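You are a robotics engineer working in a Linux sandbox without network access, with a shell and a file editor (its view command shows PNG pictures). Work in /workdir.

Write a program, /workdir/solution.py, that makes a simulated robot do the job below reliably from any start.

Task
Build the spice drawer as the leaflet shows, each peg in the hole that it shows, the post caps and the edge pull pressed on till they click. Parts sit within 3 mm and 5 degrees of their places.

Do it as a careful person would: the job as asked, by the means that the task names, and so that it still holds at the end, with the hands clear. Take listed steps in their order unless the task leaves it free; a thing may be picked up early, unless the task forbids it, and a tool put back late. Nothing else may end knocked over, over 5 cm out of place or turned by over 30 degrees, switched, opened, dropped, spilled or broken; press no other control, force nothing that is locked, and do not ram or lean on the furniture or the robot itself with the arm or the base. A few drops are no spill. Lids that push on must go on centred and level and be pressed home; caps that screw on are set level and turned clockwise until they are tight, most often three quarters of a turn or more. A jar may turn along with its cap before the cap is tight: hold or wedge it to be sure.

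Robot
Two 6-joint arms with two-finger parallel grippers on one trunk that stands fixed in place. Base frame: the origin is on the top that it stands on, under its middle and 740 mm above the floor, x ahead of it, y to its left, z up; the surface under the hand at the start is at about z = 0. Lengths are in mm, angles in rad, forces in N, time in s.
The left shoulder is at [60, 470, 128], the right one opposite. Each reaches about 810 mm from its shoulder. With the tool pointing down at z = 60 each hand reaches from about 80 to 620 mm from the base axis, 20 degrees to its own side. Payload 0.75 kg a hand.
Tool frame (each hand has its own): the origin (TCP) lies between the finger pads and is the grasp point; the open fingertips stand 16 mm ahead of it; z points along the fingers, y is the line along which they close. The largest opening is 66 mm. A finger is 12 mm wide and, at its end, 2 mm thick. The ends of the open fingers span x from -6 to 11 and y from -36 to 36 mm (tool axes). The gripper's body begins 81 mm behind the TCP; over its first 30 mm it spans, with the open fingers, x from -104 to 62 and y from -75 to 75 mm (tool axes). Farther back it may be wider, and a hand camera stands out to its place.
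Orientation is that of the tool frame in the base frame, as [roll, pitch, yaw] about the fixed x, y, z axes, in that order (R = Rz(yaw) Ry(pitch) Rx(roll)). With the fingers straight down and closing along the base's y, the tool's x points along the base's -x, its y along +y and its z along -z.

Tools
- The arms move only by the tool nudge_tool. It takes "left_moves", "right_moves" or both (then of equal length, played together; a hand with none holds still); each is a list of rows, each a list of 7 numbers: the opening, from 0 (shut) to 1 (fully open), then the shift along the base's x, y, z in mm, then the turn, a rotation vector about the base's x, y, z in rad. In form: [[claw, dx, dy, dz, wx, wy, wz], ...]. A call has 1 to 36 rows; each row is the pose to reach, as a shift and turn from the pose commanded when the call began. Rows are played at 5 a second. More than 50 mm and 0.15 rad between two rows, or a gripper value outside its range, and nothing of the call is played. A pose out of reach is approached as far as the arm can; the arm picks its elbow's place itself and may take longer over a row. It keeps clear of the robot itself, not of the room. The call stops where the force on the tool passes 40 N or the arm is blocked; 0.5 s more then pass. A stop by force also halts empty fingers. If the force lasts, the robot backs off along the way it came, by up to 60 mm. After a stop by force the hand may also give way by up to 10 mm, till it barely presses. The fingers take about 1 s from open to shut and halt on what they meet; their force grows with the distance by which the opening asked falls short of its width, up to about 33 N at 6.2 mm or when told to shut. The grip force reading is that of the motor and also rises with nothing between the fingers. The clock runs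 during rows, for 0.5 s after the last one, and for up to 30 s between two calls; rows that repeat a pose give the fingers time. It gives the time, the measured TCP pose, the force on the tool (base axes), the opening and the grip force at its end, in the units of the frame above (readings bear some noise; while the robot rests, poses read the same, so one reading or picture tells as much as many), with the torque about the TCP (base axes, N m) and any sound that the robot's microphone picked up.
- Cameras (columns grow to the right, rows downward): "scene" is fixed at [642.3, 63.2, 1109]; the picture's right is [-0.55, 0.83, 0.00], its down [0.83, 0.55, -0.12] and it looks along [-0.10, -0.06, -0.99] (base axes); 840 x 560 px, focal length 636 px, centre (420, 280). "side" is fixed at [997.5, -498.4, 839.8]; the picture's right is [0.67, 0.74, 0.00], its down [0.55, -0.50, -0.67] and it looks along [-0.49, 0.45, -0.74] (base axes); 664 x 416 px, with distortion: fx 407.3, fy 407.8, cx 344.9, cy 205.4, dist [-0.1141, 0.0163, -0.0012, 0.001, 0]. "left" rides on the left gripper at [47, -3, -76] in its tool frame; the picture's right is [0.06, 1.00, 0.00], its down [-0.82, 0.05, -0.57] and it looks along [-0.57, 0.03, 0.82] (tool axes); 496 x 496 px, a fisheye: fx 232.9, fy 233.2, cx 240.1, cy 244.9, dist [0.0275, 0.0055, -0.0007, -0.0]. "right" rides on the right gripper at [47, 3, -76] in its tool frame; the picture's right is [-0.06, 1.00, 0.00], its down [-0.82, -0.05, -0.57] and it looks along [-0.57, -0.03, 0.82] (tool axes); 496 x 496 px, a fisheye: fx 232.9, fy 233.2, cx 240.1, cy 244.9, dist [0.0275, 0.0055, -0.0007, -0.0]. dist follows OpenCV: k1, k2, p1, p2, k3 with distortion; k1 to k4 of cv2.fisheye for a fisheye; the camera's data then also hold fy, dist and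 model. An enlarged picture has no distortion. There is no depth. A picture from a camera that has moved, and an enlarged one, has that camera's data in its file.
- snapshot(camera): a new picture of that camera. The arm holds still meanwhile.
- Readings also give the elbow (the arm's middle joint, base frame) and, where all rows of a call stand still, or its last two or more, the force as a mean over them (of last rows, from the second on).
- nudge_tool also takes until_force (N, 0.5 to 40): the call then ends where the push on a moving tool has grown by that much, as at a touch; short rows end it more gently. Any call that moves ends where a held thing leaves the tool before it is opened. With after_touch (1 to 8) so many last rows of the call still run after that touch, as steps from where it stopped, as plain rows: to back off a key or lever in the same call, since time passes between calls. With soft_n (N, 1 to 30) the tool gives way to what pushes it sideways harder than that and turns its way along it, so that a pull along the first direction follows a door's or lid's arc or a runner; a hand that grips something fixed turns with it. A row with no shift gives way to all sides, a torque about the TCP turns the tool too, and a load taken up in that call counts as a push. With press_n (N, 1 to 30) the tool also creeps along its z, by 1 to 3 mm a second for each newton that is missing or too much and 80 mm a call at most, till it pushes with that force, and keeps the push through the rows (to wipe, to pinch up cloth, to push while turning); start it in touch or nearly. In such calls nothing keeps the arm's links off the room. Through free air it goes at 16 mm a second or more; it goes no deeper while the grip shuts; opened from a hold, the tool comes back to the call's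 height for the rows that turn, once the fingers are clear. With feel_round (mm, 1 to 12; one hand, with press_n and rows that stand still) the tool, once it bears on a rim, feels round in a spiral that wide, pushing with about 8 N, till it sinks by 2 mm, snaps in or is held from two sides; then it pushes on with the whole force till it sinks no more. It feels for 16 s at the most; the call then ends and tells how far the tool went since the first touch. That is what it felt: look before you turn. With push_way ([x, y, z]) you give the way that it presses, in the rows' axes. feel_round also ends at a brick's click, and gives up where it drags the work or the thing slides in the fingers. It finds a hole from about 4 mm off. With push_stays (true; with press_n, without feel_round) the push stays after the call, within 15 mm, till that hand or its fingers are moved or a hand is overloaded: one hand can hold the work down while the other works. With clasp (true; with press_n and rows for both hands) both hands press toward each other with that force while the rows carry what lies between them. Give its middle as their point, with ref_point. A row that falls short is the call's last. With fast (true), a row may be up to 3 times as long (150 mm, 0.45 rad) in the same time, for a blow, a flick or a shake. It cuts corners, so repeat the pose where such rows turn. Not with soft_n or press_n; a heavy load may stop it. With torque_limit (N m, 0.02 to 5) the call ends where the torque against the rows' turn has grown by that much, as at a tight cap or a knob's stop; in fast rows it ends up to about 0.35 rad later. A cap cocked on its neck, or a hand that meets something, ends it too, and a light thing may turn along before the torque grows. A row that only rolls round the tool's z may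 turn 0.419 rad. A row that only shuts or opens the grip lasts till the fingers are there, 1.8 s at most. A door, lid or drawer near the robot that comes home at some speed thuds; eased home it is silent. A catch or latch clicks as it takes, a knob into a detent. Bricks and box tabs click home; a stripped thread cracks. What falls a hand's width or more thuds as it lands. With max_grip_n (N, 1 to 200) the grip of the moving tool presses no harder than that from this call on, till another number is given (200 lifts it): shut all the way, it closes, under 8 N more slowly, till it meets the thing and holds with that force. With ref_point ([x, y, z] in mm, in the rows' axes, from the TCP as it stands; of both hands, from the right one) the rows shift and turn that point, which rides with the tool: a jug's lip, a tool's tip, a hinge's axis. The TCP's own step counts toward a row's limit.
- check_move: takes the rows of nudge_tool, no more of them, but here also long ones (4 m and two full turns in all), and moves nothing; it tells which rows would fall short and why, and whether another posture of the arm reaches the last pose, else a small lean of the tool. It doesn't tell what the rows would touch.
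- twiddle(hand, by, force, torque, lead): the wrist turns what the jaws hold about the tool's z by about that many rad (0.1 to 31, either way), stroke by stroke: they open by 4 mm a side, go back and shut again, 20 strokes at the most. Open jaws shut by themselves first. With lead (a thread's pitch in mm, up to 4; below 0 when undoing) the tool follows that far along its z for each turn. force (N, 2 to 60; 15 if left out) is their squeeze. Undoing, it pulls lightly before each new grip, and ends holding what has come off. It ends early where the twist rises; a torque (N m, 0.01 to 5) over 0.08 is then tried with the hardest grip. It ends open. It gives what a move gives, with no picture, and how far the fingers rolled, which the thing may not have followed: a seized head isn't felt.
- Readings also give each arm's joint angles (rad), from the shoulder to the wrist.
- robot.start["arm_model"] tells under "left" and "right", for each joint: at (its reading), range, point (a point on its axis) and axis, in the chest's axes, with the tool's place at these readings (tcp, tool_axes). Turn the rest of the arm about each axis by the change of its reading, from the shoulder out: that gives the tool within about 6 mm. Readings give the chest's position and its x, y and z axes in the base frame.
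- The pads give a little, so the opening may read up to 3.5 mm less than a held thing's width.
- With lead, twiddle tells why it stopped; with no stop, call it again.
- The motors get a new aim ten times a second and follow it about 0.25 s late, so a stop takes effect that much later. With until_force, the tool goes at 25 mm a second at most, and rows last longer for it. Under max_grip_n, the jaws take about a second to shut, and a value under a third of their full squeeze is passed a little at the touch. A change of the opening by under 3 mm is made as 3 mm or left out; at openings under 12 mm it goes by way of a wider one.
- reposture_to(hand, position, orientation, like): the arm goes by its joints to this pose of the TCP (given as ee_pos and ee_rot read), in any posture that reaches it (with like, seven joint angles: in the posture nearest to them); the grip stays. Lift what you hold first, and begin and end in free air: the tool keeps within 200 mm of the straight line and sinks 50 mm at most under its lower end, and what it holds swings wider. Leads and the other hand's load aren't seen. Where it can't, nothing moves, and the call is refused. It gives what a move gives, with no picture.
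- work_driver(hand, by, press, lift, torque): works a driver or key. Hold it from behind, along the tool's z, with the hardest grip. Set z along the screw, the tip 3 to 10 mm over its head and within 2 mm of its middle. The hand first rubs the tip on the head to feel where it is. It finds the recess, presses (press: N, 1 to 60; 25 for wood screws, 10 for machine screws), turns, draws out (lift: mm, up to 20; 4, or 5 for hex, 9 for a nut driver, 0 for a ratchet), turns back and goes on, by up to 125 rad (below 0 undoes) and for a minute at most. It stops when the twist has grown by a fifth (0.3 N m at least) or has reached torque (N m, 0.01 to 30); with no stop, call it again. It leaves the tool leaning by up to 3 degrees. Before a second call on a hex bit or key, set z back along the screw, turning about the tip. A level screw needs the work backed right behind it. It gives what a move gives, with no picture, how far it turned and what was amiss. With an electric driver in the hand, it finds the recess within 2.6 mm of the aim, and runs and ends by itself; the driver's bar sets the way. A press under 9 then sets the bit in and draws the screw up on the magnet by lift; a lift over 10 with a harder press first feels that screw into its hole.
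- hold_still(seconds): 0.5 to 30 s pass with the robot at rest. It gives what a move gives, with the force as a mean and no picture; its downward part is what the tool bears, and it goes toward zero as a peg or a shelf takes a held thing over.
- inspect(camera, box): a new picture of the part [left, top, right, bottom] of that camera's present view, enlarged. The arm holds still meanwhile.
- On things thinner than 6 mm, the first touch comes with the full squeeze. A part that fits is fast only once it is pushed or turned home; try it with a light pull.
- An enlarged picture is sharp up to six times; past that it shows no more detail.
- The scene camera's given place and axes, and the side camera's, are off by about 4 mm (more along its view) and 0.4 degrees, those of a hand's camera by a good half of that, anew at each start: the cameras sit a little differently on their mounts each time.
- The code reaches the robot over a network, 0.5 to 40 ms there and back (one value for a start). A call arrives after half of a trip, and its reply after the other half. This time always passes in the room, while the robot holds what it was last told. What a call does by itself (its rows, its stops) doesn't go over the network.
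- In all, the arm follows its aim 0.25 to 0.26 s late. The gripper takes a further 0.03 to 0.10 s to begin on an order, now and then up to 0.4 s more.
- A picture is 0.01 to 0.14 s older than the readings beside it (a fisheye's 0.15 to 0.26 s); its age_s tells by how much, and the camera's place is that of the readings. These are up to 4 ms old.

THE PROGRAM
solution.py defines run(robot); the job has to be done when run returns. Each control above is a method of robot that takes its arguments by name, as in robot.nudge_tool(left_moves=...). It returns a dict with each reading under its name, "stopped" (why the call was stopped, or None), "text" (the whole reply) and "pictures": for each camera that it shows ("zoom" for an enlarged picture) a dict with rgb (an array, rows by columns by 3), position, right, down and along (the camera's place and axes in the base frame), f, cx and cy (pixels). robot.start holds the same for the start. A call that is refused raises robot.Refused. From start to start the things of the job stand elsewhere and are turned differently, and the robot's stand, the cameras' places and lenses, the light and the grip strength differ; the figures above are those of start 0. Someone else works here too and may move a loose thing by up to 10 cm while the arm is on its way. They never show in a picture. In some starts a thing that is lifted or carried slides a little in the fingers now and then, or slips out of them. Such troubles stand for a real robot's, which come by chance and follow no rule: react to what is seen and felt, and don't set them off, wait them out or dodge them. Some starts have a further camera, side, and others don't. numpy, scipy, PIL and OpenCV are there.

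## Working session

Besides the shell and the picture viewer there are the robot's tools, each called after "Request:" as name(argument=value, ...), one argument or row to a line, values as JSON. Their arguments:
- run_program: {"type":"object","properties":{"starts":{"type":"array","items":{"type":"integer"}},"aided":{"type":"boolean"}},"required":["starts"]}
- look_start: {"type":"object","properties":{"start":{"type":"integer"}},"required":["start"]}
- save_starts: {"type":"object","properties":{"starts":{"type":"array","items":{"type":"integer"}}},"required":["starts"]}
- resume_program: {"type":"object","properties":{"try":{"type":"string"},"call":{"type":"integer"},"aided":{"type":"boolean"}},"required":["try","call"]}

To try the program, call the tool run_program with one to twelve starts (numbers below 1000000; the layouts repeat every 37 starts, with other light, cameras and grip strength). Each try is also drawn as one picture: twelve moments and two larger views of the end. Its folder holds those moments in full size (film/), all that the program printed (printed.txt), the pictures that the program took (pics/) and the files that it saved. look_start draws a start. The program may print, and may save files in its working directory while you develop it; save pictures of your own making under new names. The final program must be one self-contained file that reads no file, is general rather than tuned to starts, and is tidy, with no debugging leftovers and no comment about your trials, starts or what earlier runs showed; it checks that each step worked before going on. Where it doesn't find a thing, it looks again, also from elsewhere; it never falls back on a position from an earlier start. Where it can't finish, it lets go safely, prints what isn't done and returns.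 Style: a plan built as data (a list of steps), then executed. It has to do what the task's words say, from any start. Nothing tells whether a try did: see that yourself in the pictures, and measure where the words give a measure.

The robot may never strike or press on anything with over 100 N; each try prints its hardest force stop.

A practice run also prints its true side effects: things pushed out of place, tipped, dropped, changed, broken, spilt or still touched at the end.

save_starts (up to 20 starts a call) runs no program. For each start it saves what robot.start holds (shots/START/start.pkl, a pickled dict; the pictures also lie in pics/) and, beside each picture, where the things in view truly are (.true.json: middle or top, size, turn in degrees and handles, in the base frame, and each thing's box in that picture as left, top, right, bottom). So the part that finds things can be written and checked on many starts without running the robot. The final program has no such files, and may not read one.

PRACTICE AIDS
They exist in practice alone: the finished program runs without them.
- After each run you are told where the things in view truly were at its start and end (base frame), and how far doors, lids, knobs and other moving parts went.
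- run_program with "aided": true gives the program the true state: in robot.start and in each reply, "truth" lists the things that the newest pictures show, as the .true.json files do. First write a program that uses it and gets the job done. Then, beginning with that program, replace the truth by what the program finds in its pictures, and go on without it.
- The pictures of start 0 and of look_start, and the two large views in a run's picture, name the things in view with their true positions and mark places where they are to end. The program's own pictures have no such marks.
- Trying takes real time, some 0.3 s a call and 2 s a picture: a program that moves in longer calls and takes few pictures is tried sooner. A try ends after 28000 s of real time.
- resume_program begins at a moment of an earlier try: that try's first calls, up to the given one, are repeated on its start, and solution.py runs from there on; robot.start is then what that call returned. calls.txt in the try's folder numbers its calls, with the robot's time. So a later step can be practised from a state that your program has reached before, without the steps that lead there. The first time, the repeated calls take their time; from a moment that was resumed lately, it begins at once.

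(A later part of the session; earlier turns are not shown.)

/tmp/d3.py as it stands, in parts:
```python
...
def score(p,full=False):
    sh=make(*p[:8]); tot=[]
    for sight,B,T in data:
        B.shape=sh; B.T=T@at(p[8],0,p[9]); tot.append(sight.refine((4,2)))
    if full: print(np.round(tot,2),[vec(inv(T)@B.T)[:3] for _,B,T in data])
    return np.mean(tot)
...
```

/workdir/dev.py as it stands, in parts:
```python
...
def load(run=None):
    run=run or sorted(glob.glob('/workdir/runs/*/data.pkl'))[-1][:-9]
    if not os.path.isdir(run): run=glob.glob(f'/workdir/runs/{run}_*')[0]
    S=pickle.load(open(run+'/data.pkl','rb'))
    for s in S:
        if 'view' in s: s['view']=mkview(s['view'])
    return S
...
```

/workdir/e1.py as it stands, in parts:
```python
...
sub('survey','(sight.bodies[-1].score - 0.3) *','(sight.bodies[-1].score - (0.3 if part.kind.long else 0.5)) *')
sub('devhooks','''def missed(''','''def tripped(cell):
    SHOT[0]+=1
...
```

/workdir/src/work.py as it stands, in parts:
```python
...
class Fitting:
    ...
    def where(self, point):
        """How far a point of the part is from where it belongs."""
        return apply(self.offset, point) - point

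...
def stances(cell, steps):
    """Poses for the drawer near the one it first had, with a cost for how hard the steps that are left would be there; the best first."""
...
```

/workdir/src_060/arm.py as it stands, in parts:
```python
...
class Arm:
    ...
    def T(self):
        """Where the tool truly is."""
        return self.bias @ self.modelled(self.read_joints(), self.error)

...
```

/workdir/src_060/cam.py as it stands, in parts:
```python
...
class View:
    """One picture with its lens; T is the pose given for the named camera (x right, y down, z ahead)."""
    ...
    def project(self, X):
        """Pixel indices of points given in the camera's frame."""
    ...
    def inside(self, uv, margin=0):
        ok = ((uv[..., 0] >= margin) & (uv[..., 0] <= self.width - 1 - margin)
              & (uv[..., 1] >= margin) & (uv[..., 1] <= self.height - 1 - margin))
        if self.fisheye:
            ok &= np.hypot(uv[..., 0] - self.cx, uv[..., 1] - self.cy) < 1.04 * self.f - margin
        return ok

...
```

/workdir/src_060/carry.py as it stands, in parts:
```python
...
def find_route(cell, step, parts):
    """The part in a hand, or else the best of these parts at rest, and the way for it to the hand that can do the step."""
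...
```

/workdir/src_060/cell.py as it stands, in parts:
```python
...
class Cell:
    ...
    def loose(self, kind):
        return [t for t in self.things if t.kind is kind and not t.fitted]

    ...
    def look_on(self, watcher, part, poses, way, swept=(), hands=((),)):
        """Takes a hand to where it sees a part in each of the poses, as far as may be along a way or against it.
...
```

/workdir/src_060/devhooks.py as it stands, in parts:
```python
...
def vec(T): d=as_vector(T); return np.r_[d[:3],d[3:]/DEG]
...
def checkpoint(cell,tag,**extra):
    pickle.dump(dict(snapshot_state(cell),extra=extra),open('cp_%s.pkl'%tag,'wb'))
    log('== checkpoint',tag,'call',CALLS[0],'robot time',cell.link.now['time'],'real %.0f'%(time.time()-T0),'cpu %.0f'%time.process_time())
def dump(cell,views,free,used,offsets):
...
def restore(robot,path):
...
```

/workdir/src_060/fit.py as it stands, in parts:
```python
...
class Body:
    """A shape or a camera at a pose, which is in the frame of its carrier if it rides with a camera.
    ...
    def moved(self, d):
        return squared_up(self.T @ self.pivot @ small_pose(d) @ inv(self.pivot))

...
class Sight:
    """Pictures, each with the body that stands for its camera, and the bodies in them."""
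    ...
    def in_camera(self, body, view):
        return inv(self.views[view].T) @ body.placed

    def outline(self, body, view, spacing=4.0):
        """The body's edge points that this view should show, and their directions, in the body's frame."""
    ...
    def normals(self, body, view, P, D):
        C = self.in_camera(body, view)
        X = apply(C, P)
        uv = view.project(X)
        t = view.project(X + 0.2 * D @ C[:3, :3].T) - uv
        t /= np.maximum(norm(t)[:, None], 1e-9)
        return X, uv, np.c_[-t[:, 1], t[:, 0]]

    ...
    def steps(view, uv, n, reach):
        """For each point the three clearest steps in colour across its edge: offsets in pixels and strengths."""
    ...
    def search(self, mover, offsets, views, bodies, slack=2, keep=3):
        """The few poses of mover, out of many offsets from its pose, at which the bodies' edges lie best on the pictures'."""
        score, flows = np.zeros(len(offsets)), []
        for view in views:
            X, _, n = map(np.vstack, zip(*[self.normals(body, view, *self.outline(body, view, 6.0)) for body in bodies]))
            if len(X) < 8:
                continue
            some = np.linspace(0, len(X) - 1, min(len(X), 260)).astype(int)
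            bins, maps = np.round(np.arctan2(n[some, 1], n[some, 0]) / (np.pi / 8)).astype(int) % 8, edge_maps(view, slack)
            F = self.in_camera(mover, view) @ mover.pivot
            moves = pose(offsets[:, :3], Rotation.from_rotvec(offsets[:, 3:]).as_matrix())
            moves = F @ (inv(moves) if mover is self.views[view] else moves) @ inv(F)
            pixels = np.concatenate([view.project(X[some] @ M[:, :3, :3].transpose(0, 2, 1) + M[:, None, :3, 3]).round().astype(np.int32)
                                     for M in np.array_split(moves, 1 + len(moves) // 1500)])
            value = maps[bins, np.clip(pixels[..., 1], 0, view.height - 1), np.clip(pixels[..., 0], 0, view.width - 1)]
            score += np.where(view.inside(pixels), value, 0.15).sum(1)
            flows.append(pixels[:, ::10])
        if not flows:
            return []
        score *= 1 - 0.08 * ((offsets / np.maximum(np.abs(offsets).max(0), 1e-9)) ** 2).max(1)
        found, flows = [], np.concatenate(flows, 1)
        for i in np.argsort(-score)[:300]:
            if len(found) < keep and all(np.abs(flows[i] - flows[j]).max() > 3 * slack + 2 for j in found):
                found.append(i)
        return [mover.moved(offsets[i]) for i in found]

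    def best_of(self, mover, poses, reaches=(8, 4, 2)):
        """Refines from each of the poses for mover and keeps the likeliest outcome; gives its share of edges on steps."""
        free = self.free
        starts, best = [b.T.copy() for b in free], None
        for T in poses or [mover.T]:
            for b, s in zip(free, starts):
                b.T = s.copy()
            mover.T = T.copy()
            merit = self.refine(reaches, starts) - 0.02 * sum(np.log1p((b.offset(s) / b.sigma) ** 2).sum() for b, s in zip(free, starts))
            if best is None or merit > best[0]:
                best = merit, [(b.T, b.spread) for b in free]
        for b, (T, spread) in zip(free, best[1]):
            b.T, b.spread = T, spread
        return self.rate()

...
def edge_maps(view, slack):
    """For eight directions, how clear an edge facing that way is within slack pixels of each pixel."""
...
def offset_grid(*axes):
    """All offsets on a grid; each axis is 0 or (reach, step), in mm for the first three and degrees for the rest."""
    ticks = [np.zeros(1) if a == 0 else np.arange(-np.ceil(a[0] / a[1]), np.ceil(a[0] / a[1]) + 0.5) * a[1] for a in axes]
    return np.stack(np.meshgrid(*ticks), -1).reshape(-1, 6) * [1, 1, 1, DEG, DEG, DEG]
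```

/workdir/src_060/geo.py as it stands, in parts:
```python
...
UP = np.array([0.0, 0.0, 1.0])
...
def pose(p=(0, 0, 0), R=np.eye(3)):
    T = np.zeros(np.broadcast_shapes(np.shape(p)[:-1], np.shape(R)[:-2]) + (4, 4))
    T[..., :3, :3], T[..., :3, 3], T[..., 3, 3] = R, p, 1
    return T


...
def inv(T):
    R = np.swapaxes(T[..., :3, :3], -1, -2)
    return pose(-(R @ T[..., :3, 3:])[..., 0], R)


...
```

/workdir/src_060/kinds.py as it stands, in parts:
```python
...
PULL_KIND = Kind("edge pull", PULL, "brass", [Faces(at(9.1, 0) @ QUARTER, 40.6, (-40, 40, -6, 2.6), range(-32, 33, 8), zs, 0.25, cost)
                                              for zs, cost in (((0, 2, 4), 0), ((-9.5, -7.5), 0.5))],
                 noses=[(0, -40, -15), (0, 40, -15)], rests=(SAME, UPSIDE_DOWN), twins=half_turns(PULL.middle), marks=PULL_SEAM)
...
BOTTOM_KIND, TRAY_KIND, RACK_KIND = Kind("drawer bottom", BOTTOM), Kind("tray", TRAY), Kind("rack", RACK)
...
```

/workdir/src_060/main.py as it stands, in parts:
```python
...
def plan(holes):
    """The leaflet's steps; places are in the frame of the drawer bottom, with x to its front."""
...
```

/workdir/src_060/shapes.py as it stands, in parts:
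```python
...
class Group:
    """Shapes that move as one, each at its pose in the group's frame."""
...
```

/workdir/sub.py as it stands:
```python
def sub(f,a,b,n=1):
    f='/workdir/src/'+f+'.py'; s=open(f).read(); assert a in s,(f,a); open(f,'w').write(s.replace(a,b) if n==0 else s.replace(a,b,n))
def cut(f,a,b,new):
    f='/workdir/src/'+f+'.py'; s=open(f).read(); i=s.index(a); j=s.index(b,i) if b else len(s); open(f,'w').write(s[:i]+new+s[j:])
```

Request:
run_program(
  starts=[138,139,140,141,142,143,144,145,146,147,148,149],
  aided=true,
)

```text
start 138: the program ran to its end; ended at 3326 s after 2008 calls; force stops 0; side effects: none; picture: runs/060_start138/film.png
truly, at the start (base frame, mm): drawer bottom middle [525.0, 48.0, 11.0], turned 87.0 degrees; corner post middle [410.0, 244.0, 52.0], turned 90.0 degrees; corner post middle [410.0, 298.0, 52.0], turned 90.0 degrees; corner post middle [410.0, 352.0, 52.0], turned 90.0 degrees; corner post middle [410.0, 406.0, 52.0], turned 90.0 degrees; jar peg middle [386.0, 502.0, 34.0], turned 24.0 degrees; jar peg middle [480.0, 298.0, 41.0], turned 90.0 degrees; jar peg middle [480.0, 352.0, 41.0], turned 90.0 degrees; jar peg middle [573.0, 475.0, 34.0], turned 61.0 degrees; short divider middle [625.0, -360.0, 36.0], turned 90.0 degrees; short divider middle [625.0, -210.0, 36.0], turned 90.0 degrees; long divider middle [572.0, -285.0, 36.0], turned 90.0 degrees; plain side panel middle [525.0, -285.0, 44.0], turned 90.0 degrees; ribbed side panel middle [477.0, -285.0, 44.0], turned 90.0 degrees; back panel middle [427.0, -285.0, 44.0], turned 90.0 degrees; oak front panel middle [267.0, -362.0, 35.0], turned 72.0 degrees
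truly, at the end (base frame, mm): drawer bottom middle [498.0, 25.0, 11.0], turned 110.0 degrees; corner post middle [439.0, -132.0, 55.0], turned 20.0 degrees; corner post middle [353.0, 110.0, 55.0], turned -70.0 degrees; corner post middle [557.0, 182.0, 55.0], turned -159.0 degrees; corner post middle [643.0, -59.0, 55.0], turned 110.0 degrees; jar peg middle [551.0, 76.0, 44.0], turned 130.0 degrees; jar peg middle [415.0, 64.0, 44.0], turned 108.0 degrees; jar peg middle [468.0, 47.0, 44.0], turned -12.0 degrees; jar peg middle [487.0, 125.0, 44.0], turned 119.0 degrees; short divider middle [486.0, -47.0, 49.0], turned 110.0 degrees; short divider middle [552.0, -23.0, 49.0], turned 110.0 degrees; long divider middle [496.0, 21.0, 49.0], turned -160.0 degrees; plain side panel middle [455.0, 146.0, 57.0], turned -160.0 degrees; ribbed side panel middle [540.0, -93.0, 57.0], turned -160.0 degrees; back panel middle [399.0, -11.0, 57.0], turned 110.0 degrees; oak front panel middle [598.0, 60.0, 57.0], turned 109.0 degrees
Trying again, as the arms met something as they took hold of the drawer bottom.
Trying again, as the arms met something as they took hold of the drawer bottom.
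Trying again, as the arms met something as they took hold of the drawer bottom.
Trying again, as the arms met something as they took hold of the drawer bottom.
Trying again, as there is no way to get the oak front panel to its place.
reached 99

start 139: the program ran to its end; ended at 3350 s after 2081 calls; force stops 0; side effects: none; picture: runs/060_start139/film.png
truly, at the start (base frame, mm): drawer bottom middle [490.0, 1.0, 11.0], turned 87.0 degrees; corner post middle [400.0, 205.0, 52.0], turned 88.0 degrees; corner post middle [402.0, 259.0, 52.0], turned 88.0 degrees; corner post middle [404.0, 313.0, 52.0], turned 88.0 degrees; corner post middle [406.0, 367.0, 52.0], turned 88.0 degrees; jar peg middle [681.0, -31.0, 34.0], turned 38.0 degrees; jar peg middle [472.0, 256.0, 41.0], turned 88.0 degrees; jar peg middle [474.0, 310.0, 41.0], turned 88.0 degrees; jar peg middle [328.0, 270.0, 34.0], turned 168.0 degrees; short divider middle [625.0, -410.0, 36.0], turned 90.0 degrees; short divider middle [625.0, -260.0, 36.0], turned 90.0 degrees; long divider middle [572.0, -335.0, 36.0], turned 90.0 degrees; plain side panel middle [525.0, -335.0, 44.0], turned 90.0 degrees; ribbed side panel middle [477.0, -335.0, 44.0], turned 90.0 degrees; back panel middle [427.0, -335.0, 44.0], turned 90.0 degrees; oak front panel middle [284.0, -394.0, 35.0], turned -52.0 degrees
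truly, at the end (base frame, mm): drawer bottom middle [476.0, -12.0, 11.0], turned 72.0 degrees; corner post middle [333.0, -99.0, 55.0], turned -17.0 degrees; corner post middle [414.0, 144.0, 55.0], turned -108.0 degrees; corner post middle [619.0, 76.0, 55.0], turned 162.0 degrees; corner post middle [539.0, -167.0, 55.0], turned 72.0 degrees; jar peg middle [548.0, -4.0, 44.0], turned 67.0 degrees; jar peg middle [434.0, 70.0, 44.0], turned 72.0 degrees; jar peg middle [465.0, 24.0, 44.0], turned 176.0 degrees; jar peg middle [528.0, 75.0, 44.0], turned 60.0 degrees; short divider middle [423.0, -61.0, 49.0], turned 72.0 degrees; short divider middle [490.0, -83.0, 49.0], turned 72.0 degrees; long divider middle [473.0, -13.0, 49.0], turned 161.0 degrees; plain side panel middle [516.0, 110.0, 57.0], turned 162.0 degrees; ribbed side panel middle [438.0, -131.0, 57.0], turned 162.0 degrees; back panel middle [376.0, 22.0, 57.0], turned 72.0 degrees; oak front panel middle [576.0, -44.0, 57.0], turned 72.0 degrees
Trying again, as the drawer bottom slipped from between the fingertips.
Trying again, as there is no way to get the cap to its place.
Trying again, as there is no way to get the cap to its place.
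Trying again, as there is no way to get the cap to its place.
Trying again, as there is no way to get the cap to its place.
Trying again, as there is no way to get the cap to its place.
Trying again, as there is no way to get the cap to its place.
Trying again, as there is no way to get the cap to its place.
 or parts), self)
                   ~~~~~^^^^^^^^^^^^^^^^^^^^^^^^^^^^^^^^^^^^^^^^^^^^^^^^^^^^^^^^^^^^^^^^^^^^^^^^^^^^
  File "solution.py", line 2097, in fetch
    raise NoWay(f"there is no way to get the {step.kind.name} to its place")
<run_path>.NoWay: there is no way to get the cap to its place

start 140: the program ran to its end; ended at 2677 s after 1670 calls; force stops 0; side effects: none; picture: runs/060_start140/film.png
truly, at the start (base frame, mm): drawer bottom middle [478.0, -14.0, 11.0], turned 83.0 degrees; corner post middle [410.0, 194.0, 52.0], turned 90.0 degrees; corner post middle [410.0, 248.0, 52.0], turned 90.0 degrees; corner post middle [410.0, 302.0, 52.0], turned 90.0 degrees; corner post middle [410.0, 356.0, 52.0], turned 90.0 degrees; jar peg middle [196.0, 386.0, 34.0], turned -107.0 degrees; jar peg middle [480.0, 248.0, 41.0], turned 90.0 degrees; jar peg middle [480.0, 302.0, 41.0], turned 90.0 degrees; jar peg middle [683.0, 280.0, 34.0], turned -59.0 degrees; short divider middle [625.0, -410.0, 36.0], turned 90.0 degrees; short divider middle [625.0, -260.0, 36.0], turned 90.0 degrees; long divider middle [572.0, -335.0, 36.0], turned 90.0 degrees; plain side panel middle [525.0, -335.0, 44.0], turned 90.0 degrees; ribbed side panel middle [477.0, -335.0, 44.0], turned 90.0 degrees; back panel middle [427.0, -335.0, 44.0], turned 90.0 degrees; oak front panel middle [372.0, -335.0, 44.0], turned 90.0 degrees
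truly, at the end (base frame, mm): drawer bottom middle [464.0, -35.0, 11.0], turned 77.0 degrees; corner post middle [387.0, 114.0, 55.0], turned -103.0 degrees; corner post middle [331.0, -136.0, 55.0], turned -13.0 degrees; corner post middle [598.0, 67.0, 55.0], turned 166.0 degrees; corner post middle [542.0, -183.0, 55.0], turned 77.0 degrees; jar peg middle [507.0, 57.0, 44.0], turned 17.0 degrees; jar peg middle [414.0, 42.0, 44.0], turned 77.0 degrees; jar peg middle [449.0, 0.0, 44.0], turned -178.0 degrees; jar peg middle [535.0, -19.0, 44.0], turned -108.0 degrees; short divider middle [484.0, -105.0, 49.0], turned 78.0 degrees; short divider middle [416.0, -90.0, 49.0], turned 78.0 degrees; long divider middle [460.0, -37.0, 49.0], turned 167.0 degrees; plain side panel middle [491.0, 90.0, 57.0], turned 167.0 degrees; ribbed side panel middle [436.0, -157.0, 57.0], turned 167.0 degrees; back panel middle [361.0, -12.0, 57.0], turned 77.0 degrees; oak front panel middle [567.0, -58.0, 57.0], turned 77.0 degrees
reached 99

start 141: the program ran to its end; ended at 2380 s after 1550 calls; force stops 0; side effects: none; picture: runs/060_start141/film.png
truly, at the start (base frame, mm): drawer bottom middle [486.0, -59.0, 11.0], turned 88.0 degrees; corner post middle [408.0, 144.0, 52.0], turned 92.0 degrees; corner post middle [407.0, 198.0, 52.0], turned 92.0 degrees; corner post middle [405.0, 252.0, 52.0], turned 92.0 degrees; corner post middle [404.0, 306.0, 52.0], turned 92.0 degrees; jar peg middle [670.0, 17.0, 34.0], turned -133.0 degrees; jar peg middle [477.0, 200.0, 41.0], turned 91.0 degrees; jar peg middle [475.0, 254.0, 41.0], turned 91.0 degrees; jar peg middle [173.0, 161.0, 34.0], turned 58.0 degrees; short divider middle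 [625.0, -460.0, 36.0], turned 90.0 degrees; short divider middle [625.0, -310.0, 36.0], turned 90.0 degrees; long divider middle [572.0, -385.0, 36.0], turned 90.0 degrees; plain side panel middle [525.0, -385.0, 44.0], turned 90.0 degrees; ribbed side panel middle [477.0, -385.0, 44.0], turned 90.0 degrees; back panel middle [427.0, -385.0, 44.0], turned 90.0 degrees; oak front panel middle [372.0, -385.0, 44.0], turned 90.0 degrees
truly, at the end (base frame, mm): drawer bottom middle [459.0, -70.0, 11.0], turned 83.0 degrees; corner post middle [367.0, 70.0, 55.0], turned -97.0 degrees; corner post middle [337.0, -185.0, 55.0], turned -7.0 degrees; corner post middle [582.0, 45.0, 55.0], turned 173.0 degrees; corner post middle [551.0, -210.0, 55.0], turned 83.0 degrees; jar peg middle [529.0, -48.0, 44.0], turned 178.0 degrees; jar peg middle [401.0, 1.0, 44.0], turned 83.0 degrees; jar peg middle [441.0, -37.0, 44.0], turned -172.0 degrees; jar peg middle [492.0, 25.0, 44.0], turned 37.0 degrees; short divider middle [486.0, -137.0, 49.0], turned 83.0 degrees; short divider middle [416.0, -130.0, 49.0], turned 83.0 degrees; long divider middle [456.0, -71.0, 49.0], turned 173.0 degrees; plain side panel middle [474.0, 57.0, 57.0], turned 173.0 degrees; ribbed side panel middle [444.0, -195.0, 57.0], turned 173.0 degrees; back panel middle [354.0, -57.0, 57.0], turned 83.0 degrees; oak front panel middle [564.0, -82.0, 57.0], turned 83.0 degrees
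Trying again, as things aren't where they were.
Trying again, as things aren't where they were.
Trying again, as things aren't where they were.
Trying again, as things aren't where they were.
Trying again, as things aren't where they were.
Trying again, as things aren't where they were.
Trying again, as things aren't where they were.
solution.py", line 1586, in from_hands
    return self.fit_views(pairs, free, used, offsets)  #dev
           ~~~~~~~~~~~~~~^^^^^^^^^^^^^^^^^^^^^^^^^^^^
  File "solution.py", line 1604, in fit_views
    raise Trouble("things aren't where they were")
<run_path>.Trouble: things aren't where they were

start 142: the program ran to its end; ended at 2485 s after 1545 calls; force stops 0; side effects: none; picture: runs/060_start142/film.png
truly, at the start (base frame, mm): drawer bottom middle [500.0, -70.0, 11.0], turned 90.0 degrees; corner post middle [410.0, 144.0, 52.0], turned 90.0 degrees; corner post middle [410.0, 198.0, 52.0], turned 90.0 degrees; corner post middle [410.0, 252.0, 52.0], turned 90.0 degrees; corner post middle [410.0, 306.0, 52.0], turned 90.0 degrees; jar peg middle [648.0, -99.0, 34.0], turned -65.0 degrees; jar peg middle [480.0, 198.0, 41.0], turned 90.0 degrees; jar peg middle [480.0, 252.0, 41.0], turned 90.0 degrees; jar peg middle [413.0, 374.0, 34.0], turned -120.0 degrees; short divider middle [625.0, -460.0, 36.0], turned 90.0 degrees; short divider middle [625.0, -310.0, 36.0], turned 90.0 degrees; long divider middle [572.0, -385.0, 36.0], turned 90.0 degrees; plain side panel middle [525.0, -385.0, 44.0], turned 90.0 degrees; ribbed side panel middle [477.0, -385.0, 44.0], turned 90.0 degrees; back panel middle [427.0, -385.0, 44.0], turned 90.0 degrees; oak front panel middle [372.0, -385.0, 44.0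], turned 90.0 degrees
truly, at the end (base frame, mm): drawer bottom middle [473.0, -59.0, 11.0], turned 78.0 degrees; corner post middle [393.0, 89.0, 55.0], turned -102.0 degrees; corner post middle [341.0, -162.0, 55.0], turned -12.0 degrees; corner post middle [605.0, 45.0, 55.0], turned 166.0 degrees; corner post middle [553.0, -206.0, 55.0], turned 78.0 degrees; jar peg middle [543.0, -43.0, 44.0], turned -47.0 degrees; jar peg middle [421.0, 18.0, 44.0], turned 93.0 degrees; jar peg middle [458.0, -25.0, 44.0], turned 154.0 degrees; jar peg middle [515.0, 33.0, 44.0], turned -30.0 degrees; short divider middle [494.0, -129.0, 49.0], turned 78.0 degrees; short divider middle [425.0, -114.0, 49.0], turned 78.0 degrees; long divider middle [469.0, -61.0, 49.0], turned 168.0 degrees; plain side panel middle [498.0, 67.0, 57.0], turned 168.0 degrees; ribbed side panel middle [447.0, -182.0, 57.0], turned 168.0 degrees; back panel middle [369.0, -38.0, 57.0], turned 78.0 degrees; oak front panel middle [576.0, -81.0, 57.0], turned 78.0 degrees
reached 99

start 143: the program did not end by itself; ended at 310 s after 158 calls; force stops 0; side effects: none; picture: runs/060_start143/film.png
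truly, at the start (base frame, mm): drawer bottom middle [500.0, -38.0, 11.0], turned 89.0 degrees; corner post middle [410.0, 194.0, 52.0], turned 90.0 degrees; corner post middle [410.0, 248.0, 52.0], turned 90.0 degrees; corner post middle [410.0, 302.0, 52.0], turned 90.0 degrees; corner post middle [410.0, 356.0, 52.0], turned 90.0 degrees; jar peg middle [328.0, 379.0, 34.0], turned 44.0 degrees; jar peg middle [480.0, 248.0, 41.0], turned 90.0 degrees; jar peg middle [480.0, 302.0, 41.0], turned 90.0 degrees; jar peg middle [521.0, 475.0, 34.0], turned 142.0 degrees; short divider middle [625.0, -410.0, 36.0], turned 90.0 degrees; short divider middle [625.0, -260.0, 36.0], turned 90.0 degrees; long divider middle [572.0, -335.0, 36.0], turned 90.0 degrees; plain side panel middle [525.0, -335.0, 44.0], turned 90.0 degrees; ribbed side panel middle [477.0, -335.0, 44.0], turned 90.0 degrees; back panel middle [427.0, -335.0, 44.0], turned 90.0 degrees; oak front panel middle [372.0, -335.0, 44.0], turned 90.0 degrees
truly, at the end (base frame, mm): drawer bottom middle [477.0, -27.0, 11.0], turned 72.0 degrees; corner post middle [410.0, 194.0, 52.0], turned 90.0 degrees; corner post middle [410.0, 248.0, 52.0], turned 90.0 degrees; corner post middle [410.0, 302.0, 52.0], turned 90.0 degrees; corner post middle [410.0, 356.0, 52.0], turned 90.0 degrees; jar peg middle [328.0, 379.0, 34.0], turned 44.0 degrees; jar peg middle [480.0, 248.0, 41.0], turned 90.0 degrees; jar peg middle [480.0, 302.0, 41.0], turned 90.0 degrees; jar peg middle [521.0, 475.0, 34.0], turned 142.0 degrees; short divider middle [615.0, -380.0, 36.0], turned 96.0 degrees; short divider middle [598.0, -231.0, 36.0], turned 96.0 degrees; long divider middle [554.0, -311.0, 36.0], turned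 96.0 degrees; plain side panel middle [507.0, -316.0, 44.0], turned 97.0 degrees; ribbed side panel middle [460.0, -322.0, 44.0], turned 97.0 degrees; back panel middle [407.0, -328.0, 44.0], turned 97.0 degrees; oak front panel middle [355.0, -334.0, 44.0], turned 97.0 degrees

start 144: the program ran to its end; ended at 2610 s after 1678 calls; force stops 0; side effects: none; picture: runs/060_start144/film.png
truly, at the start (base frame, mm): drawer bottom middle [480.0, -31.0, 11.0], turned 89.0 degrees; corner post middle [408.0, 192.0, 52.0], turned 90.0 degrees; corner post middle [408.0, 246.0, 52.0], turned 90.0 degrees; corner post middle [408.0, 300.0, 52.0], turned 90.0 degrees; corner post middle [408.0, 354.0, 52.0], turned 90.0 degrees; jar peg middle [642.0, 78.0, 34.0], turned -110.0 degrees; jar peg middle [478.0, 246.0, 41.0], turned 90.0 degrees; jar peg middle [478.0, 300.0, 41.0], turned 90.0 degrees; jar peg middle [274.0, 292.0, 34.0], turned 71.0 degrees; short divider middle [625.0, -410.0, 36.0], turned 90.0 degrees; short divider middle [625.0, -260.0, 36.0], turned 90.0 degrees; long divider middle [572.0, -335.0, 36.0], turned 90.0 degrees; plain side panel middle [525.0, -335.0, 44.0], turned 90.0 degrees; ribbed side panel middle [477.0, -335.0, 44.0], turned 90.0 degrees; back panel middle [427.0, -335.0, 44.0], turned 90.0 degrees; oak front panel middle [224.0, -394.0, 35.0], turned -64.0 degrees
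truly, at the end (base frame, mm): drawer bottom middle [453.0, -19.0, 11.0], turned 73.0 degrees; corner post middle [312.0, -110.0, 55.0], turned -17.0 degrees; corner post middle [387.0, 135.0, 55.0], turned -107.0 degrees; corner post middle [594.0, 71.0, 55.0], turned 161.0 degrees; corner post middle [518.0, -174.0, 55.0], turned 73.0 degrees; jar peg middle [525.0, -10.0, 44.0], turned -145.0 degrees; jar peg middle [409.0, 62.0, 44.0], turned 73.0 degrees; jar peg middle [441.0, 16.0, 44.0], turned -63.0 degrees; jar peg middle [503.0, 68.0, 44.0], turned -168.0 degrees; short divider middle [400.0, -70.0, 49.0], turned 73.0 degrees; short divider middle [467.0, -91.0, 49.0], turned 73.0 degrees; long divider middle [449.0, -22.0, 49.0], turned 163.0 degrees; plain side panel middle [490.0, 103.0, 57.0], turned 163.0 degrees; ribbed side panel middle [415.0, -139.0, 57.0], turned 163.0 degrees; back panel middle [352.0, 11.0, 57.0], turned 73.0 degrees; oak front panel middle [553.0, -51.0, 57.0], turned 73.0 degrees
Trying again, as there is no clear way for the right arm.
reached 99

start 145: the program ran to its end; ended at 2667 s after 1677 calls; force stops 0; side effects: none; picture: runs/060_start145/film.png
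truly, at the start (base frame, mm): drawer bottom middle [488.0, -78.0, 11.0], turned 93.0 degrees; corner post middle [410.0, 144.0, 52.0], turned 90.0 degrees; corner post middle [410.0, 198.0, 52.0], turned 90.0 degrees; corner post middle [410.0, 252.0, 52.0], turned 90.0 degrees; corner post middle [410.0, 306.0, 52.0], turned 90.0 degrees; jar peg middle [676.0, -19.0, 34.0], turned -57.0 degrees; jar peg middle [480.0, 198.0, 41.0], turned 90.0 degrees; jar peg middle [480.0, 252.0, 41.0], turned 90.0 degrees; jar peg middle [643.0, 69.0, 34.0], turned -109.0 degrees; short divider middle [625.0, -460.0, 36.0], turned 90.0 degrees; short divider middle [625.0, -310.0, 36.0], turned 90.0 degrees; long divider middle [572.0, -385.0, 36.0], turned 90.0 degrees; plain side panel middle [525.0, -385.0, 44.0], turned 90.0 degrees; ribbed side panel middle [477.0, -385.0, 44.0], turned 90.0 degrees; back panel middle [427.0, -385.0, 44.0], turned 90.0 degrees; oak front panel middle [372.0, -385.0, 44.0], turned 90.0 degrees
truly, at the end (base frame, mm): drawer bottom middle [462.0, -66.0, 11.0], turned 74.0 degrees; corner post middle [394.0, 87.0, 55.0], turned -106.0 degrees; corner post middle [323.0, -159.0, 55.0], turned -16.0 degrees; corner post middle [602.0, 27.0, 55.0], turned 164.0 degrees; corner post middle [530.0, -219.0, 55.0], turned 74.0 degrees; jar peg middle [535.0, -55.0, 44.0], turned -12.0 degrees; jar peg middle [417.0, 14.0, 44.0], turned 88.0 degrees; jar peg middle [449.0, -31.0, 44.0], turned 179.0 degrees; jar peg middle [511.0, 22.0, 44.0], turned 168.0 degrees; short divider middle [478.0, -137.0, 49.0], turned 74.0 degrees; short divider middle [410.0, -118.0, 49.0], turned 74.0 degrees; long divider middle [458.0, -68.0, 49.0], turned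 164.0 degrees; plain side panel middle [497.0, 57.0, 57.0], turned 164.0 degrees; ribbed side panel middle [427.0, -187.0, 57.0], turned 164.0 degrees; back panel middle [360.0, -37.0, 57.0], turned 74.0 degrees; oak front panel middle [564.0, -96.0, 57.0], turned 74.0 degrees
reached 99

start 146: the program ran to its end; ended at 2556 s after 1606 calls; force stops 0; side effects: none; picture: runs/060_start146/film.png
truly, at the start (base frame, mm): drawer bottom middle [491.0, 61.0, 11.0], turned 89.0 degrees; corner post middle [410.0, 294.0, 52.0], turned 90.0 degrees; corner post middle [410.0, 348.0, 52.0], turned 90.0 degrees; corner post middle [410.0, 402.0, 52.0], turned 90.0 degrees; corner post middle [410.0, 456.0, 52.0], turned 90.0 degrees; jar peg middle [530.0, 233.0, 34.0], turned -4.0 degrees; jar peg middle [480.0, 348.0, 41.0], turned 90.0 degrees; jar peg middle [480.0, 402.0, 41.0], turned 90.0 degrees; jar peg middle [686.0, 367.0, 34.0], turned 14.0 degrees; short divider middle [625.0, -310.0, 36.0], turned 90.0 degrees; short divider middle [625.0, -160.0, 36.0], turned 90.0 degrees; long divider middle [572.0, -235.0, 36.0], turned 90.0 degrees; plain side panel middle [525.0, -235.0, 44.0], turned 90.0 degrees; ribbed side panel middle [478.0, -235.0, 44.0], turned 90.0 degrees; back panel middle [428.0, -235.0, 44.0], turned 90.0 degrees; oak front panel middle [284.0, -280.0, 41.0], turned 30.0 degrees
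truly, at the end (base frame, mm): drawer bottom middle [466.0, 51.0, 11.0], turned 101.0 degrees; corner post middle [546.0, 199.0, 55.0], turned -169.0 degrees; corner post middle [334.0, 156.0, 55.0], turned -79.0 degrees; corner post middle [386.0, -98.0, 56.0], turned 10.0 degrees; corner post middle [598.0, -55.0, 56.0], turned 102.0 degrees; jar peg middle [467.0, 152.0, 44.0], turned 16.0 degrees; jar peg middle [388.0, 101.0, 44.0], turned 177.0 degrees; jar peg middle [438.0, 77.0, 44.0], turned 117.0 degrees; jar peg middle [524.0, 94.0, 44.0], turned -56.0 degrees; short divider middle [442.0, -16.0, 56.0], turned 101.0 degrees; short divider middle [624.0, -160.0, 36.0], turned 90.0 degrees; long divider middle [463.0, 50.0, 49.0], turned -169.0 degrees; plain side panel middle [440.0, 178.0, 57.0], turned -168.0 degrees; ribbed side panel middle [491.0, -75.0, 57.0], turned -168.0 degrees; back panel middle [362.0, 32.0, 58.0], turned 102.0 degrees; oak front panel middle [569.0, 74.0, 57.0], turned 101.0 degrees
Trying again, as things aren't where they were.
Trying again, as the short divider didn't stay in its place.
Trying again, as the post wasn't found.
Trying again, as the post wasn't found.
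Trying again, as the post wasn't found.
Trying again, as the post wasn't found.
Trying again, as the post wasn't found.
Trying again, as the post wasn't found.
e 2782, in advance
    step.do(cell)
    ~~~~~~~^^^^^^
  File "solution.py", line 2220, in do
    seek(cell, self.kind, retrieve)
    ~~~~^^^^^^^^^^^^^^^^^^^^^^^^^^^
  File "solution.py", line 1696, in seek
    raise Trouble(f"the {kind.name} wasn't found")
<run_path>.Trouble: the post wasn't found

start 147: the program ran to its end; ended at 2570 s after 1568 calls; force stops 0; side effects: none; picture: runs/060_start147/film.png
truly, at the start (base frame, mm): drawer bottom middle [496.0, -40.0, 11.0], turned 92.0 degrees; corner post middle [403.0, 191.0, 52.0], turned 91.0 degrees; corner post middle [402.0, 245.0, 52.0], turned 91.0 degrees; corner post middle [401.0, 299.0, 52.0], turned 91.0 degrees; corner post middle [400.0, 353.0, 52.0], turned 91.0 degrees; jar peg middle [413.0, 433.0, 34.0], turned -109.0 degrees; jar peg middle [472.0, 245.0, 41.0], turned 91.0 degrees; jar peg middle [471.0, 299.0, 41.0], turned 91.0 degrees; jar peg middle [664.0, 98.0, 34.0], turned 159.0 degrees; short divider middle [625.0, -410.0, 36.0], turned 90.0 degrees; short divider middle [625.0, -260.0, 36.0], turned 90.0 degrees; long divider middle [572.0, -335.0, 36.0], turned 90.0 degrees; plain side panel middle [525.0, -335.0, 44.0], turned 90.0 degrees; ribbed side panel middle [477.0, -335.0, 44.0], turned 90.0 degrees; back panel middle [427.0, -335.0, 44.0], turned 90.0 degrees; oak front panel middle [291.0, -389.0, 40.0], turned -127.0 degrees
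truly, at the end (base frame, mm): drawer bottom middle [466.0, -18.0, 11.0], turned 73.0 degrees; corner post middle [401.0, 137.0, 55.0], turned -107.0 degrees; corner post middle [324.0, -108.0, 55.0], turned -17.0 degrees; corner post middle [607.0, 72.0, 55.0], turned 161.0 degrees; corner post middle [530.0, -172.0, 55.0], turned 73.0 degrees; jar peg middle [538.0, -9.0, 44.0], turned -30.0 degrees; jar peg middle [422.0, 63.0, 44.0], turned -107.0 degrees; jar peg middle [454.0, 18.0, 44.0], turned -167.0 degrees; jar peg middle [516.0, 70.0, 44.0], turned 125.0 degrees; short divider middle [412.0, -69.0, 49.0], turned 73.0 degrees; short divider middle [479.0, -90.0, 49.0], turned 73.0 degrees; long divider middle [461.0, -20.0, 49.0], turned 162.0 degrees; plain side panel middle [503.0, 104.0, 57.0], turned 163.0 degrees; ribbed side panel middle [427.0, -138.0, 57.0], turned 162.0 degrees; back panel middle [364.0, 13.0, 57.0], turned 73.0 degrees; oak front panel middle [565.0, -50.0, 57.0], turned 73.0 degrees
Trying again, as things aren't where they were.
reached 99

start 148: the program ran to its end; ended at 2587 s after 1574 calls; force stops 0; side effects: none; picture: runs/060_start148/film.png
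truly, at the start (base frame, mm): drawer bottom middle [489.0, -21.0, 11.0], turned 89.0 degrees; corner post middle [401.0, 197.0, 52.0], turned 91.0 degrees; corner post middle [401.0, 251.0, 52.0], turned 91.0 degrees; corner post middle [401.0, 305.0, 52.0], turned 91.0 degrees; corner post middle [400.0, 359.0, 52.0], turned 91.0 degrees; jar peg middle [304.0, 250.0, 34.0], turned 107.0 degrees; jar peg middle [471.0, 251.0, 41.0], turned 90.0 degrees; jar peg middle [471.0, 305.0, 41.0], turned 90.0 degrees; jar peg middle [619.0, 429.0, 34.0], turned -92.0 degrees; short divider middle [625.0, -410.0, 36.0], turned 90.0 degrees; short divider middle [625.0, -260.0, 36.0], turned 90.0 degrees; long divider middle [572.0, -335.0, 36.0], turned 90.0 degrees; plain side panel middle [525.0, -335.0, 44.0], turned 90.0 degrees; ribbed side panel middle [477.0, -335.0, 44.0], turned 90.0 degrees; back panel middle [427.0, -335.0, 44.0], turned 90.0 degrees; oak front panel middle [372.0, -335.0, 44.0], turned 90.0 degrees
truly, at the end (base frame, mm): drawer bottom middle [476.0, -49.0, 11.0], turned 75.0 degrees; corner post middle [406.0, 104.0, 55.0], turned -105.0 degrees; corner post middle [338.0, -144.0, 55.0], turned -15.0 degrees; corner post middle [614.0, 46.0, 55.0], turned 163.0 degrees; corner post middle [546.0, -201.0, 55.0], turned 75.0 degrees; jar peg middle [523.0, 40.0, 44.0], turned 116.0 degrees; jar peg middle [429.0, 31.0, 44.0], turned -90.0 degrees; jar peg middle [463.0, -14.0, 44.0], turned 164.0 degrees; jar peg middle [547.0, -37.0, 44.0], turned 170.0 degrees; short divider middle [425.0, -101.0, 49.0], turned 75.0 degrees; short divider middle [492.0, -120.0, 49.0], turned 75.0 degrees; long divider middle [472.0, -51.0, 49.0],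 turned 164.0 degrees; plain side panel middle [509.0, 75.0, 57.0], turned 165.0 degrees; ribbed side panel middle [442.0, -170.0, 57.0], turned 164.0 degrees; back panel middle [373.0, -21.0, 57.0], turned 75.0 degrees; oak front panel middle [577.0, -77.0, 57.0], turned 75.0 degrees
reached 99

start 149: the program ran to its end; ended at 2847 s after 1789 calls; force stops 0; side effects: none; picture: runs/060_start149/film.png
truly, at the start (base frame, mm): drawer bottom middle [512.0, -37.0, 11.0], turned 93.0 degrees; corner post middle [410.0, 194.0, 52.0], turned 90.0 degrees; corner post middle [410.0, 248.0, 52.0], turned 90.0 degrees; corner post middle [410.0, 302.0, 52.0], turned 90.0 degrees; corner post middle [410.0, 356.0, 52.0], turned 90.0 degrees; jar peg middle [500.0, 483.0, 34.0], turned -45.0 degrees; jar peg middle [480.0, 248.0, 41.0], turned 90.0 degrees; jar peg middle [480.0, 302.0, 41.0], turned 90.0 degrees; jar peg middle [583.0, 139.0, 34.0], turned -102.0 degrees; short divider middle [625.0, -410.0, 36.0], turned 90.0 degrees; short divider middle [625.0, -260.0, 36.0], turned 90.0 degrees; long divider middle [572.0, -335.0, 36.0], turned 90.0 degrees; plain side panel middle [525.0, -335.0, 44.0], turned 90.0 degrees; ribbed side panel middle [477.0, -335.0, 44.0], turned 90.0 degrees; back panel middle [427.0, -335.0, 44.0], turned 90.0 degrees; oak front panel middle [287.0, -360.0, 11.0], turned -97.0 degrees
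truly, at the end (base frame, mm): drawer bottom middle [494.0, -35.0, 11.0], turned 71.0 degrees; corner post middle [432.0, 121.0, 55.0], turned -109.0 degrees; corner post middle [350.0, -122.0, 55.0], turned -19.0 degrees; corner post middle [637.0, 51.0, 55.0], turned 160.0 degrees; corner post middle [554.0, -191.0, 55.0], turned 71.0 degrees; jar peg middle [546.0, 51.0, 44.0], turned -14.0 degrees; jar peg middle [451.0, 47.0, 44.0], turned 78.0 degrees; jar peg middle [482.0, 1.0, 44.0], turned -78.0 degrees; jar peg middle [566.0, -28.0, 44.0], turned -94.0 degrees; short divider middle [439.0, -84.0, 49.0], turned 71.0 degrees; short divider middle [505.0, -107.0, 49.0], turned 71.0 degrees; long divider middle [489.0, -37.0, 49.0], turned 161.0 degrees; plain side panel middle [534.0, 86.0, 57.0], turned 161.0 degrees; ribbed side panel middle [452.0, -154.0, 57.0], turned 161.0 degrees; back panel middle [393.0, -2.0, 57.0], turned 71.0 degrees; oak front panel middle [593.0, -70.0, 57.0], turned 71.0 degrees
Trying again, as the cap isn't where it was.
Trying again, as the drawer bottom slipped from between the fingertips.
reached 99
```

```bash
cd /workdir; tail -14 runs/060_start143/log.txt | cut -c1-200; tail -3 runs/060_start143/calls.txt; cat runs/060_start143/printed.txt | tail -5; ls -la --time-style=full-iso runs/060_start143/ | head -12 | cut -c30-120; for r in runs/060*; do echo $r $(grep "== checkpoint" $r/log.txt | tail -1); done
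```

```text
  #44 hand r drawer 0.95/346 camr [ 1.2  0.  -0.3  0.1 -0.2 -0.3]
  tips [array([  1. , 143.8, -10.5]), array([ -26.9, -149.3,  -12.6])] [array([-3.4,  6.2,  0.1]), array([-1.1, -7.3,  0.7])] [array([0., 0., 0.]), array([0., 0., 0.])]
  tips [array([  2.1, 143.3, -11.3]), array([ -25.7, -149.4,  -12.5])] [array([-3.1, 10.4, -0.8]), array([ -2.2, -13.4,   0.1])] [array([0., 0., 0.]), array([0., 0., 0.])]
  tips [array([  3. , 142.8, -12.4]), array([ -22.6, -149.2,  -13.1])] [array([ 2.5, 16.5,  1.9]), array([ -2.9, -17.4,   2. ])] [array([0., 0., 0.]), array([0., 0., 0.])]
  tips [array([ -1.7, 139.1, -14. ]), array([ -18.9, -153.5,  -16.2])] [array([-2.3, 19. , -0.4]), array([  6.9, -14.2,  -3.1])] [array([0., 0., 0.]), array([0., 0., 0.])]
  slid 0.2 [ 1.4 -3.8  0.   0.   0.   2.1]
  tips [array([ -2. , 137. , -14.2]), array([ -13. , -155.7,  -15.8])] [array([-3.8, 20. ,  1.1]), array([  8.6, -15. ,  -3. ])] [array([0.6, 0.1, 0. ]), array([-1.3,  0.3,  0. ])]
  slid 0.5 [ 4.1 -5.7  0.  -0.  -0.   3.3]
  tips [array([  2.7, 144.7, -14.2]), array([ -34.2, -147.5,  -18.6])] [array([ 0. , 17.4, -0.9]), array([  0.4, -15.9,  -1.2])] [array([1.3, 0.5, 0. ]), array([-3.5,  1.1,  0. ])]
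  slid 0.8 [-3.9  1.3  0.  -0.   0.  -1.8]
  tips [array([  3. , 144.3, -14.2]), array([ -27. , -148.4,  -18.1])] [array([ 1. , 17.4, -0.4]), array([  0.1, -14. ,  -2.7])] [array([1.2, 0.4, 0. ]), array([-1.8,  1. ,  0. ])]
  slid 1 [-0.2  0.9  0.  -0.   0.  -0.4]
  believed [-0.2  0.9 -0.  -0.  -0.  -0.4]
  #45 fit scene 0.88/875 [472.1 -13.8  22.    0.    0.  -17.7]
156 309.4 s nudge_tool
157 309.4 s inspect
158 309.9 s snapshot

4096 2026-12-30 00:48:57.661422319 +0000 .
4096 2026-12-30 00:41:01.597402240 +0000 ..
3282 1970-01-01 00:00:00.000000000 +0000 calls.txt
4537 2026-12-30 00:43:27.936440625 +0000 cp_00.pkl
5367 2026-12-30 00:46:41.356726970 +0000 cp_01.pkl
4096 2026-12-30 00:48:57.457422311 +0000 film
5052 1970-01-01 00:00:00.000000000 +0000 film.png
8697 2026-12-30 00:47:55.897419714 +0000 log.txt
4096 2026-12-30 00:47:56.780619528 +0000 pics
   0 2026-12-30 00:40:44.375973948 +0000 printed.txt
4096 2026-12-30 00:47:55.881419714 +0000 seen
runs/060_start138 == checkpoint 99 call 2008 robot time 3324.7 real 6032 cpu 817
runs/060_start139 == checkpoint 21 call 1638 robot time 2654.9 real 5061 cpu 700
runs/060_start140 == checkpoint 99 call 1670 robot time 2674.5 real 5211 cpu 707
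runs/060_start141 == checkpoint 19 call 1346 robot time 2139.9 real 4340 cpu 608
runs/060_start142 == checkpoint 99 call 1545 robot time 2483.1 real 4985 cpu 679
runs/060_start143 == checkpoint 01 call 134 robot time 245.1 real 356 cpu 43
runs/060_start144 == checkpoint 99 call 1678 robot time 2608.1 real 5269 cpu 746
runs/060_start145 == checkpoint 99 call 1677 robot time 2664.7 real 5343 cpu 762
runs/060_start146 == checkpoint 16 call 1097 robot time 1799.3 real 3264 cpu 464
runs/060_start147 == checkpoint 99 call 1568 robot time 2567.7 real 4987 cpu 723
runs/060_start148 == checkpoint 99 call 1574 robot time 2584.7 real 5194 cpu 693
runs/060_start149 == checkpoint 99 call 1789 robot time 2846.5 real 5467 cpu 757
```

```bash
cd /workdir && cat > /tmp/a.py <<'E'
from rp import *
import resource,time
def peak(tag): print(tag,'peak MB',resource.getrusage(resource.RUSAGE_SELF).ru_maxrss//1024)
cell,extra=restore(None,'runs/060_start143/cp_01.pkl')
p=sorted(glob.glob('runs/060_start143/pics/*_scene.png'),key=lambda p:int(os.path.basename(p).split('_')[0]))[-1]
d=json.load(open(p[:-3]+'json')); d['rgb']=cv2.imread(p)[...,::-1]; view=View('scene',d)
fixture=[t for t in cell.things if t.kind is RACK_KIND][0]; before=fixture.T
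group = Group([(t.kind.shape, inv(before) @ t.T) for t in cell.things if fixture in (t, t.holder)])
peak('start'); t=time.time()
rough=Body(group,before)
poses = Sight({view: Body(None, cell.scene)}, [rough]).search(rough, offset_grid((111, 3), (111, 3), 0, 0, 0, (30, 1.5)), [view], [rough])
print([vec(inv(before)@T) for T in poses],time.time()-t); peak('search')
E
./py /tmp/a.py; free -m | head -2; cat /sys/fs/cgroup/memory.max 2>/dev/null
```

```text
start peak MB 92
[array([-18.,  18.,   0.,   0.,   0.,   6.]), array([-21.,  24.,   0.,  -0.,   0.,   9.]), array([-18.,  12.,   0.,  -0.,  -0.,   3.])] 2.6987946033477783
search peak MB 1335
               total        used        free      shared  buff/cache   available
Mem:            3984         632        2656          13         992        3352
```

```bash
cd /workdir && cat > /tmp/e.py <<'E'
from sub import *
cut('fit','''        score, flows = np.zeros(len(offsets)), []
''','''    def best_of(''','''        score, outlines = np.zeros(len(offsets)), {}

        def pixels(view, X, offsets):
            F = self.in_camera(mover, view) @ mover.pivot
            moves = pose(offsets[:, :3], Rotation.from_rotvec(offsets[:, 3:]).as_matrix())
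            moves = F @ (inv(moves) if mover is self.views[view] else moves) @ inv(F)
            return view.project(X @ moves[:, :3, :3].transpose(0, 2, 1) + moves[:, None, :3, 3]).round().astype(np.int32)

        for view in views:
            X, _, n = map(np.vstack, zip(*[self.normals(body, view, *self.outline(body, view, 6.0)) for body in bodies]))
            if len(X) < 8:
                continue
            some = np.linspace(0, len(X) - 1, min(len(X), 260)).astype(int)
            bins, maps = np.round(np.arctan2(n[some, 1], n[some, 0]) / (np.pi / 8)).astype(int) % 8, edge_maps(view, slack)
            for batch in np.array_split(np.arange(len(offsets)), 1 + len(offsets) // 1500):
                uv = pixels(view, X[some], offsets[batch])
                value = maps[bins, np.clip(uv[..., 1], 0, view.height - 1), np.clip(uv[..., 0], 0, view.width - 1)]
                score[batch] += np.where(view.inside(uv), value, 0.15).sum(1)
            outlines[view] = X[some[::10]]
        if not outlines:
            return []
        score *= 1 - 0.08 * ((offsets / np.maximum(np.abs(offsets).max(0), 1e-9)) ** 2).max(1)
        best, found = offsets[np.argsort(-score)[:300]], []
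        looks = np.concatenate([pixels(view, X, best) for view, X in outlines.items()], 1)
        for i, look in enumerate(looks):
            if len(found) < keep and all(np.abs(look - looks[j]).max() > 3 * slack + 2 for j in found):
                found.append(i)
        return [mover.moved(best[i]) for i in found]

''')
sub('devhooks',"""'cpu %.0f'%time.process_time())""","""'cpu %.0f'%time.process_time(),'MB',__import__('resource').getrusage(0).ru_maxrss//1024)""")
E
./py /tmp/e.py; cat >> /tmp/a.py <<'E'
cell,extra=restore(None,'runs/060_start140/cp_01.pkl'); steps=plan(extra['holes']); S=[s for s in steps if isinstance(s,Step)]
stances(cell,S); peak('stances')
for i in (2,6,12,13,15,18,22):
    cell,extra=restore(None,'runs/060_start140/cp_%02d.pkl'%i); find_route(cell,steps[i],cell.loose(steps[i].kind)); peak('route %d'%i)
p=cell.loose(PULL_KIND)[0]
cell.travel=lambda *a:None; cell.arms[0].grip=lambda *a:None
cell.look_on(cell.arms[0],p,p.T[None],UP); peak('look_on')
E
./py /tmp/a.py; grep -n "class Blocks" -A62 src/shapes.py | cut -c1-170 | sed -n 30,64p
```

```text
start peak MB 92
[array([-18.,  18.,   0.,   0.,   0.,   6.]), array([-21.,  24.,   0.,  -0.,   0.,   9.]), array([-18.,  12.,   0.,  -0.,  -0.,   3.])] 2.1625380516052246
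search peak MB 167
stances peak MB 167
route 2 peak MB 209
route 6 peak MB 209
route 12 peak MB 209
route 13 peak MB 209
route 15 peak MB 209
route 18 peak MB 209
route 22 peak MB 209
look_on peak MB 209
50-                               (np.abs((R * t[..., None]).sum(1)) - b - (A * a[..., None]).sum(1)).max(1))
51-            edges = (np.abs(t[:, two, None] * R[:, one] - t[:, one, None] * R[:, two]) - a[:, one, None] * A[:, two]
52-                     - a[:, two, None] * A[:, one] - b[:, None, one] * A[..., two] - b[:, None, two] * A[..., one] - 1e-3)
53-            np.minimum.at(least, first + k, np.maximum(faces, (edges / np.sqrt(1 + 1e-9 - R ** 2)).max((1, 2))))
54-        return least.reshape(self.T.shape[:-3])
55-
56-
57-@dataclass
58-class Edges:
59-    """Points on edges: their directions and spacing, and how far from the sharp corner a rounded edge shows."""
60-    points: np.ndarray
61-    directions: np.ndarray
62-    spacing: np.ndarray
63-    inset: np.ndarray
64-
65-
66-class Shape:
67-    """A solid of boxes, each with its edges rounded by a radius, and of upright rods (radius, z0, z1),
68-    with round (x, y, z, r) and square (x, y, z, half) holes. Edges below floor are left out."""
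69-
70-    def __init__(self, boxes=(), rods=(), round_holes=(), square_holes=(), rounding=0.0, spacing=1.0, floor=-np.inf):
71-        self.boxes, self.rods = np.array(boxes, float).reshape(-1, 2, 3), list(rods)
72-        self.spacing, self.floor = spacing, floor
73-        lines = list(self._box_edges(np.broadcast_to(rounding, len(self.boxes))))
74-        for x, y, z, r in list(round_holes) + [(0, 0, z, r) for r, z0, z1 in rods for z in (z0, z1)]:
75-            a = np.arange(0, 2 * np.pi, min(spacing / r, 0.4))
76-            lines.append((np.c_[x + r * np.cos(a), y + r * np.sin(a), z + 0 * a], np.c_[np.cos(a), np.sin(a), 0 * a], UP, 0.0))
77-        for (x, y, z, h), R in itertools.product(square_holes, rot_z(np.arange(4) * np.pi / 2)[:, :3, :3]):
78-            t = np.linspace(-0.8 * h, 0.8 * h, max(5, int(2 * h / spacing)))
79-            lines.append((np.c_[t, h + 0 * t, 0 * t] @ R.T + [x, y, z], -R[:, 1], UP, 0.0))
80-        rows = np.vstack([np.hstack([np.broadcast_to(column, line[0].shape) for column in line]) for line in lines])
81-        rows = rows[rows[:, 2] > floor].reshape(-1, 4, 3)
82-        self.points, self.faces, self.rounding = rows[:, 0], rows[:, 1:3], rows[:, 3]
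83-        self.directions = np.cross(rows[:, 1], rows[:, 2])
```

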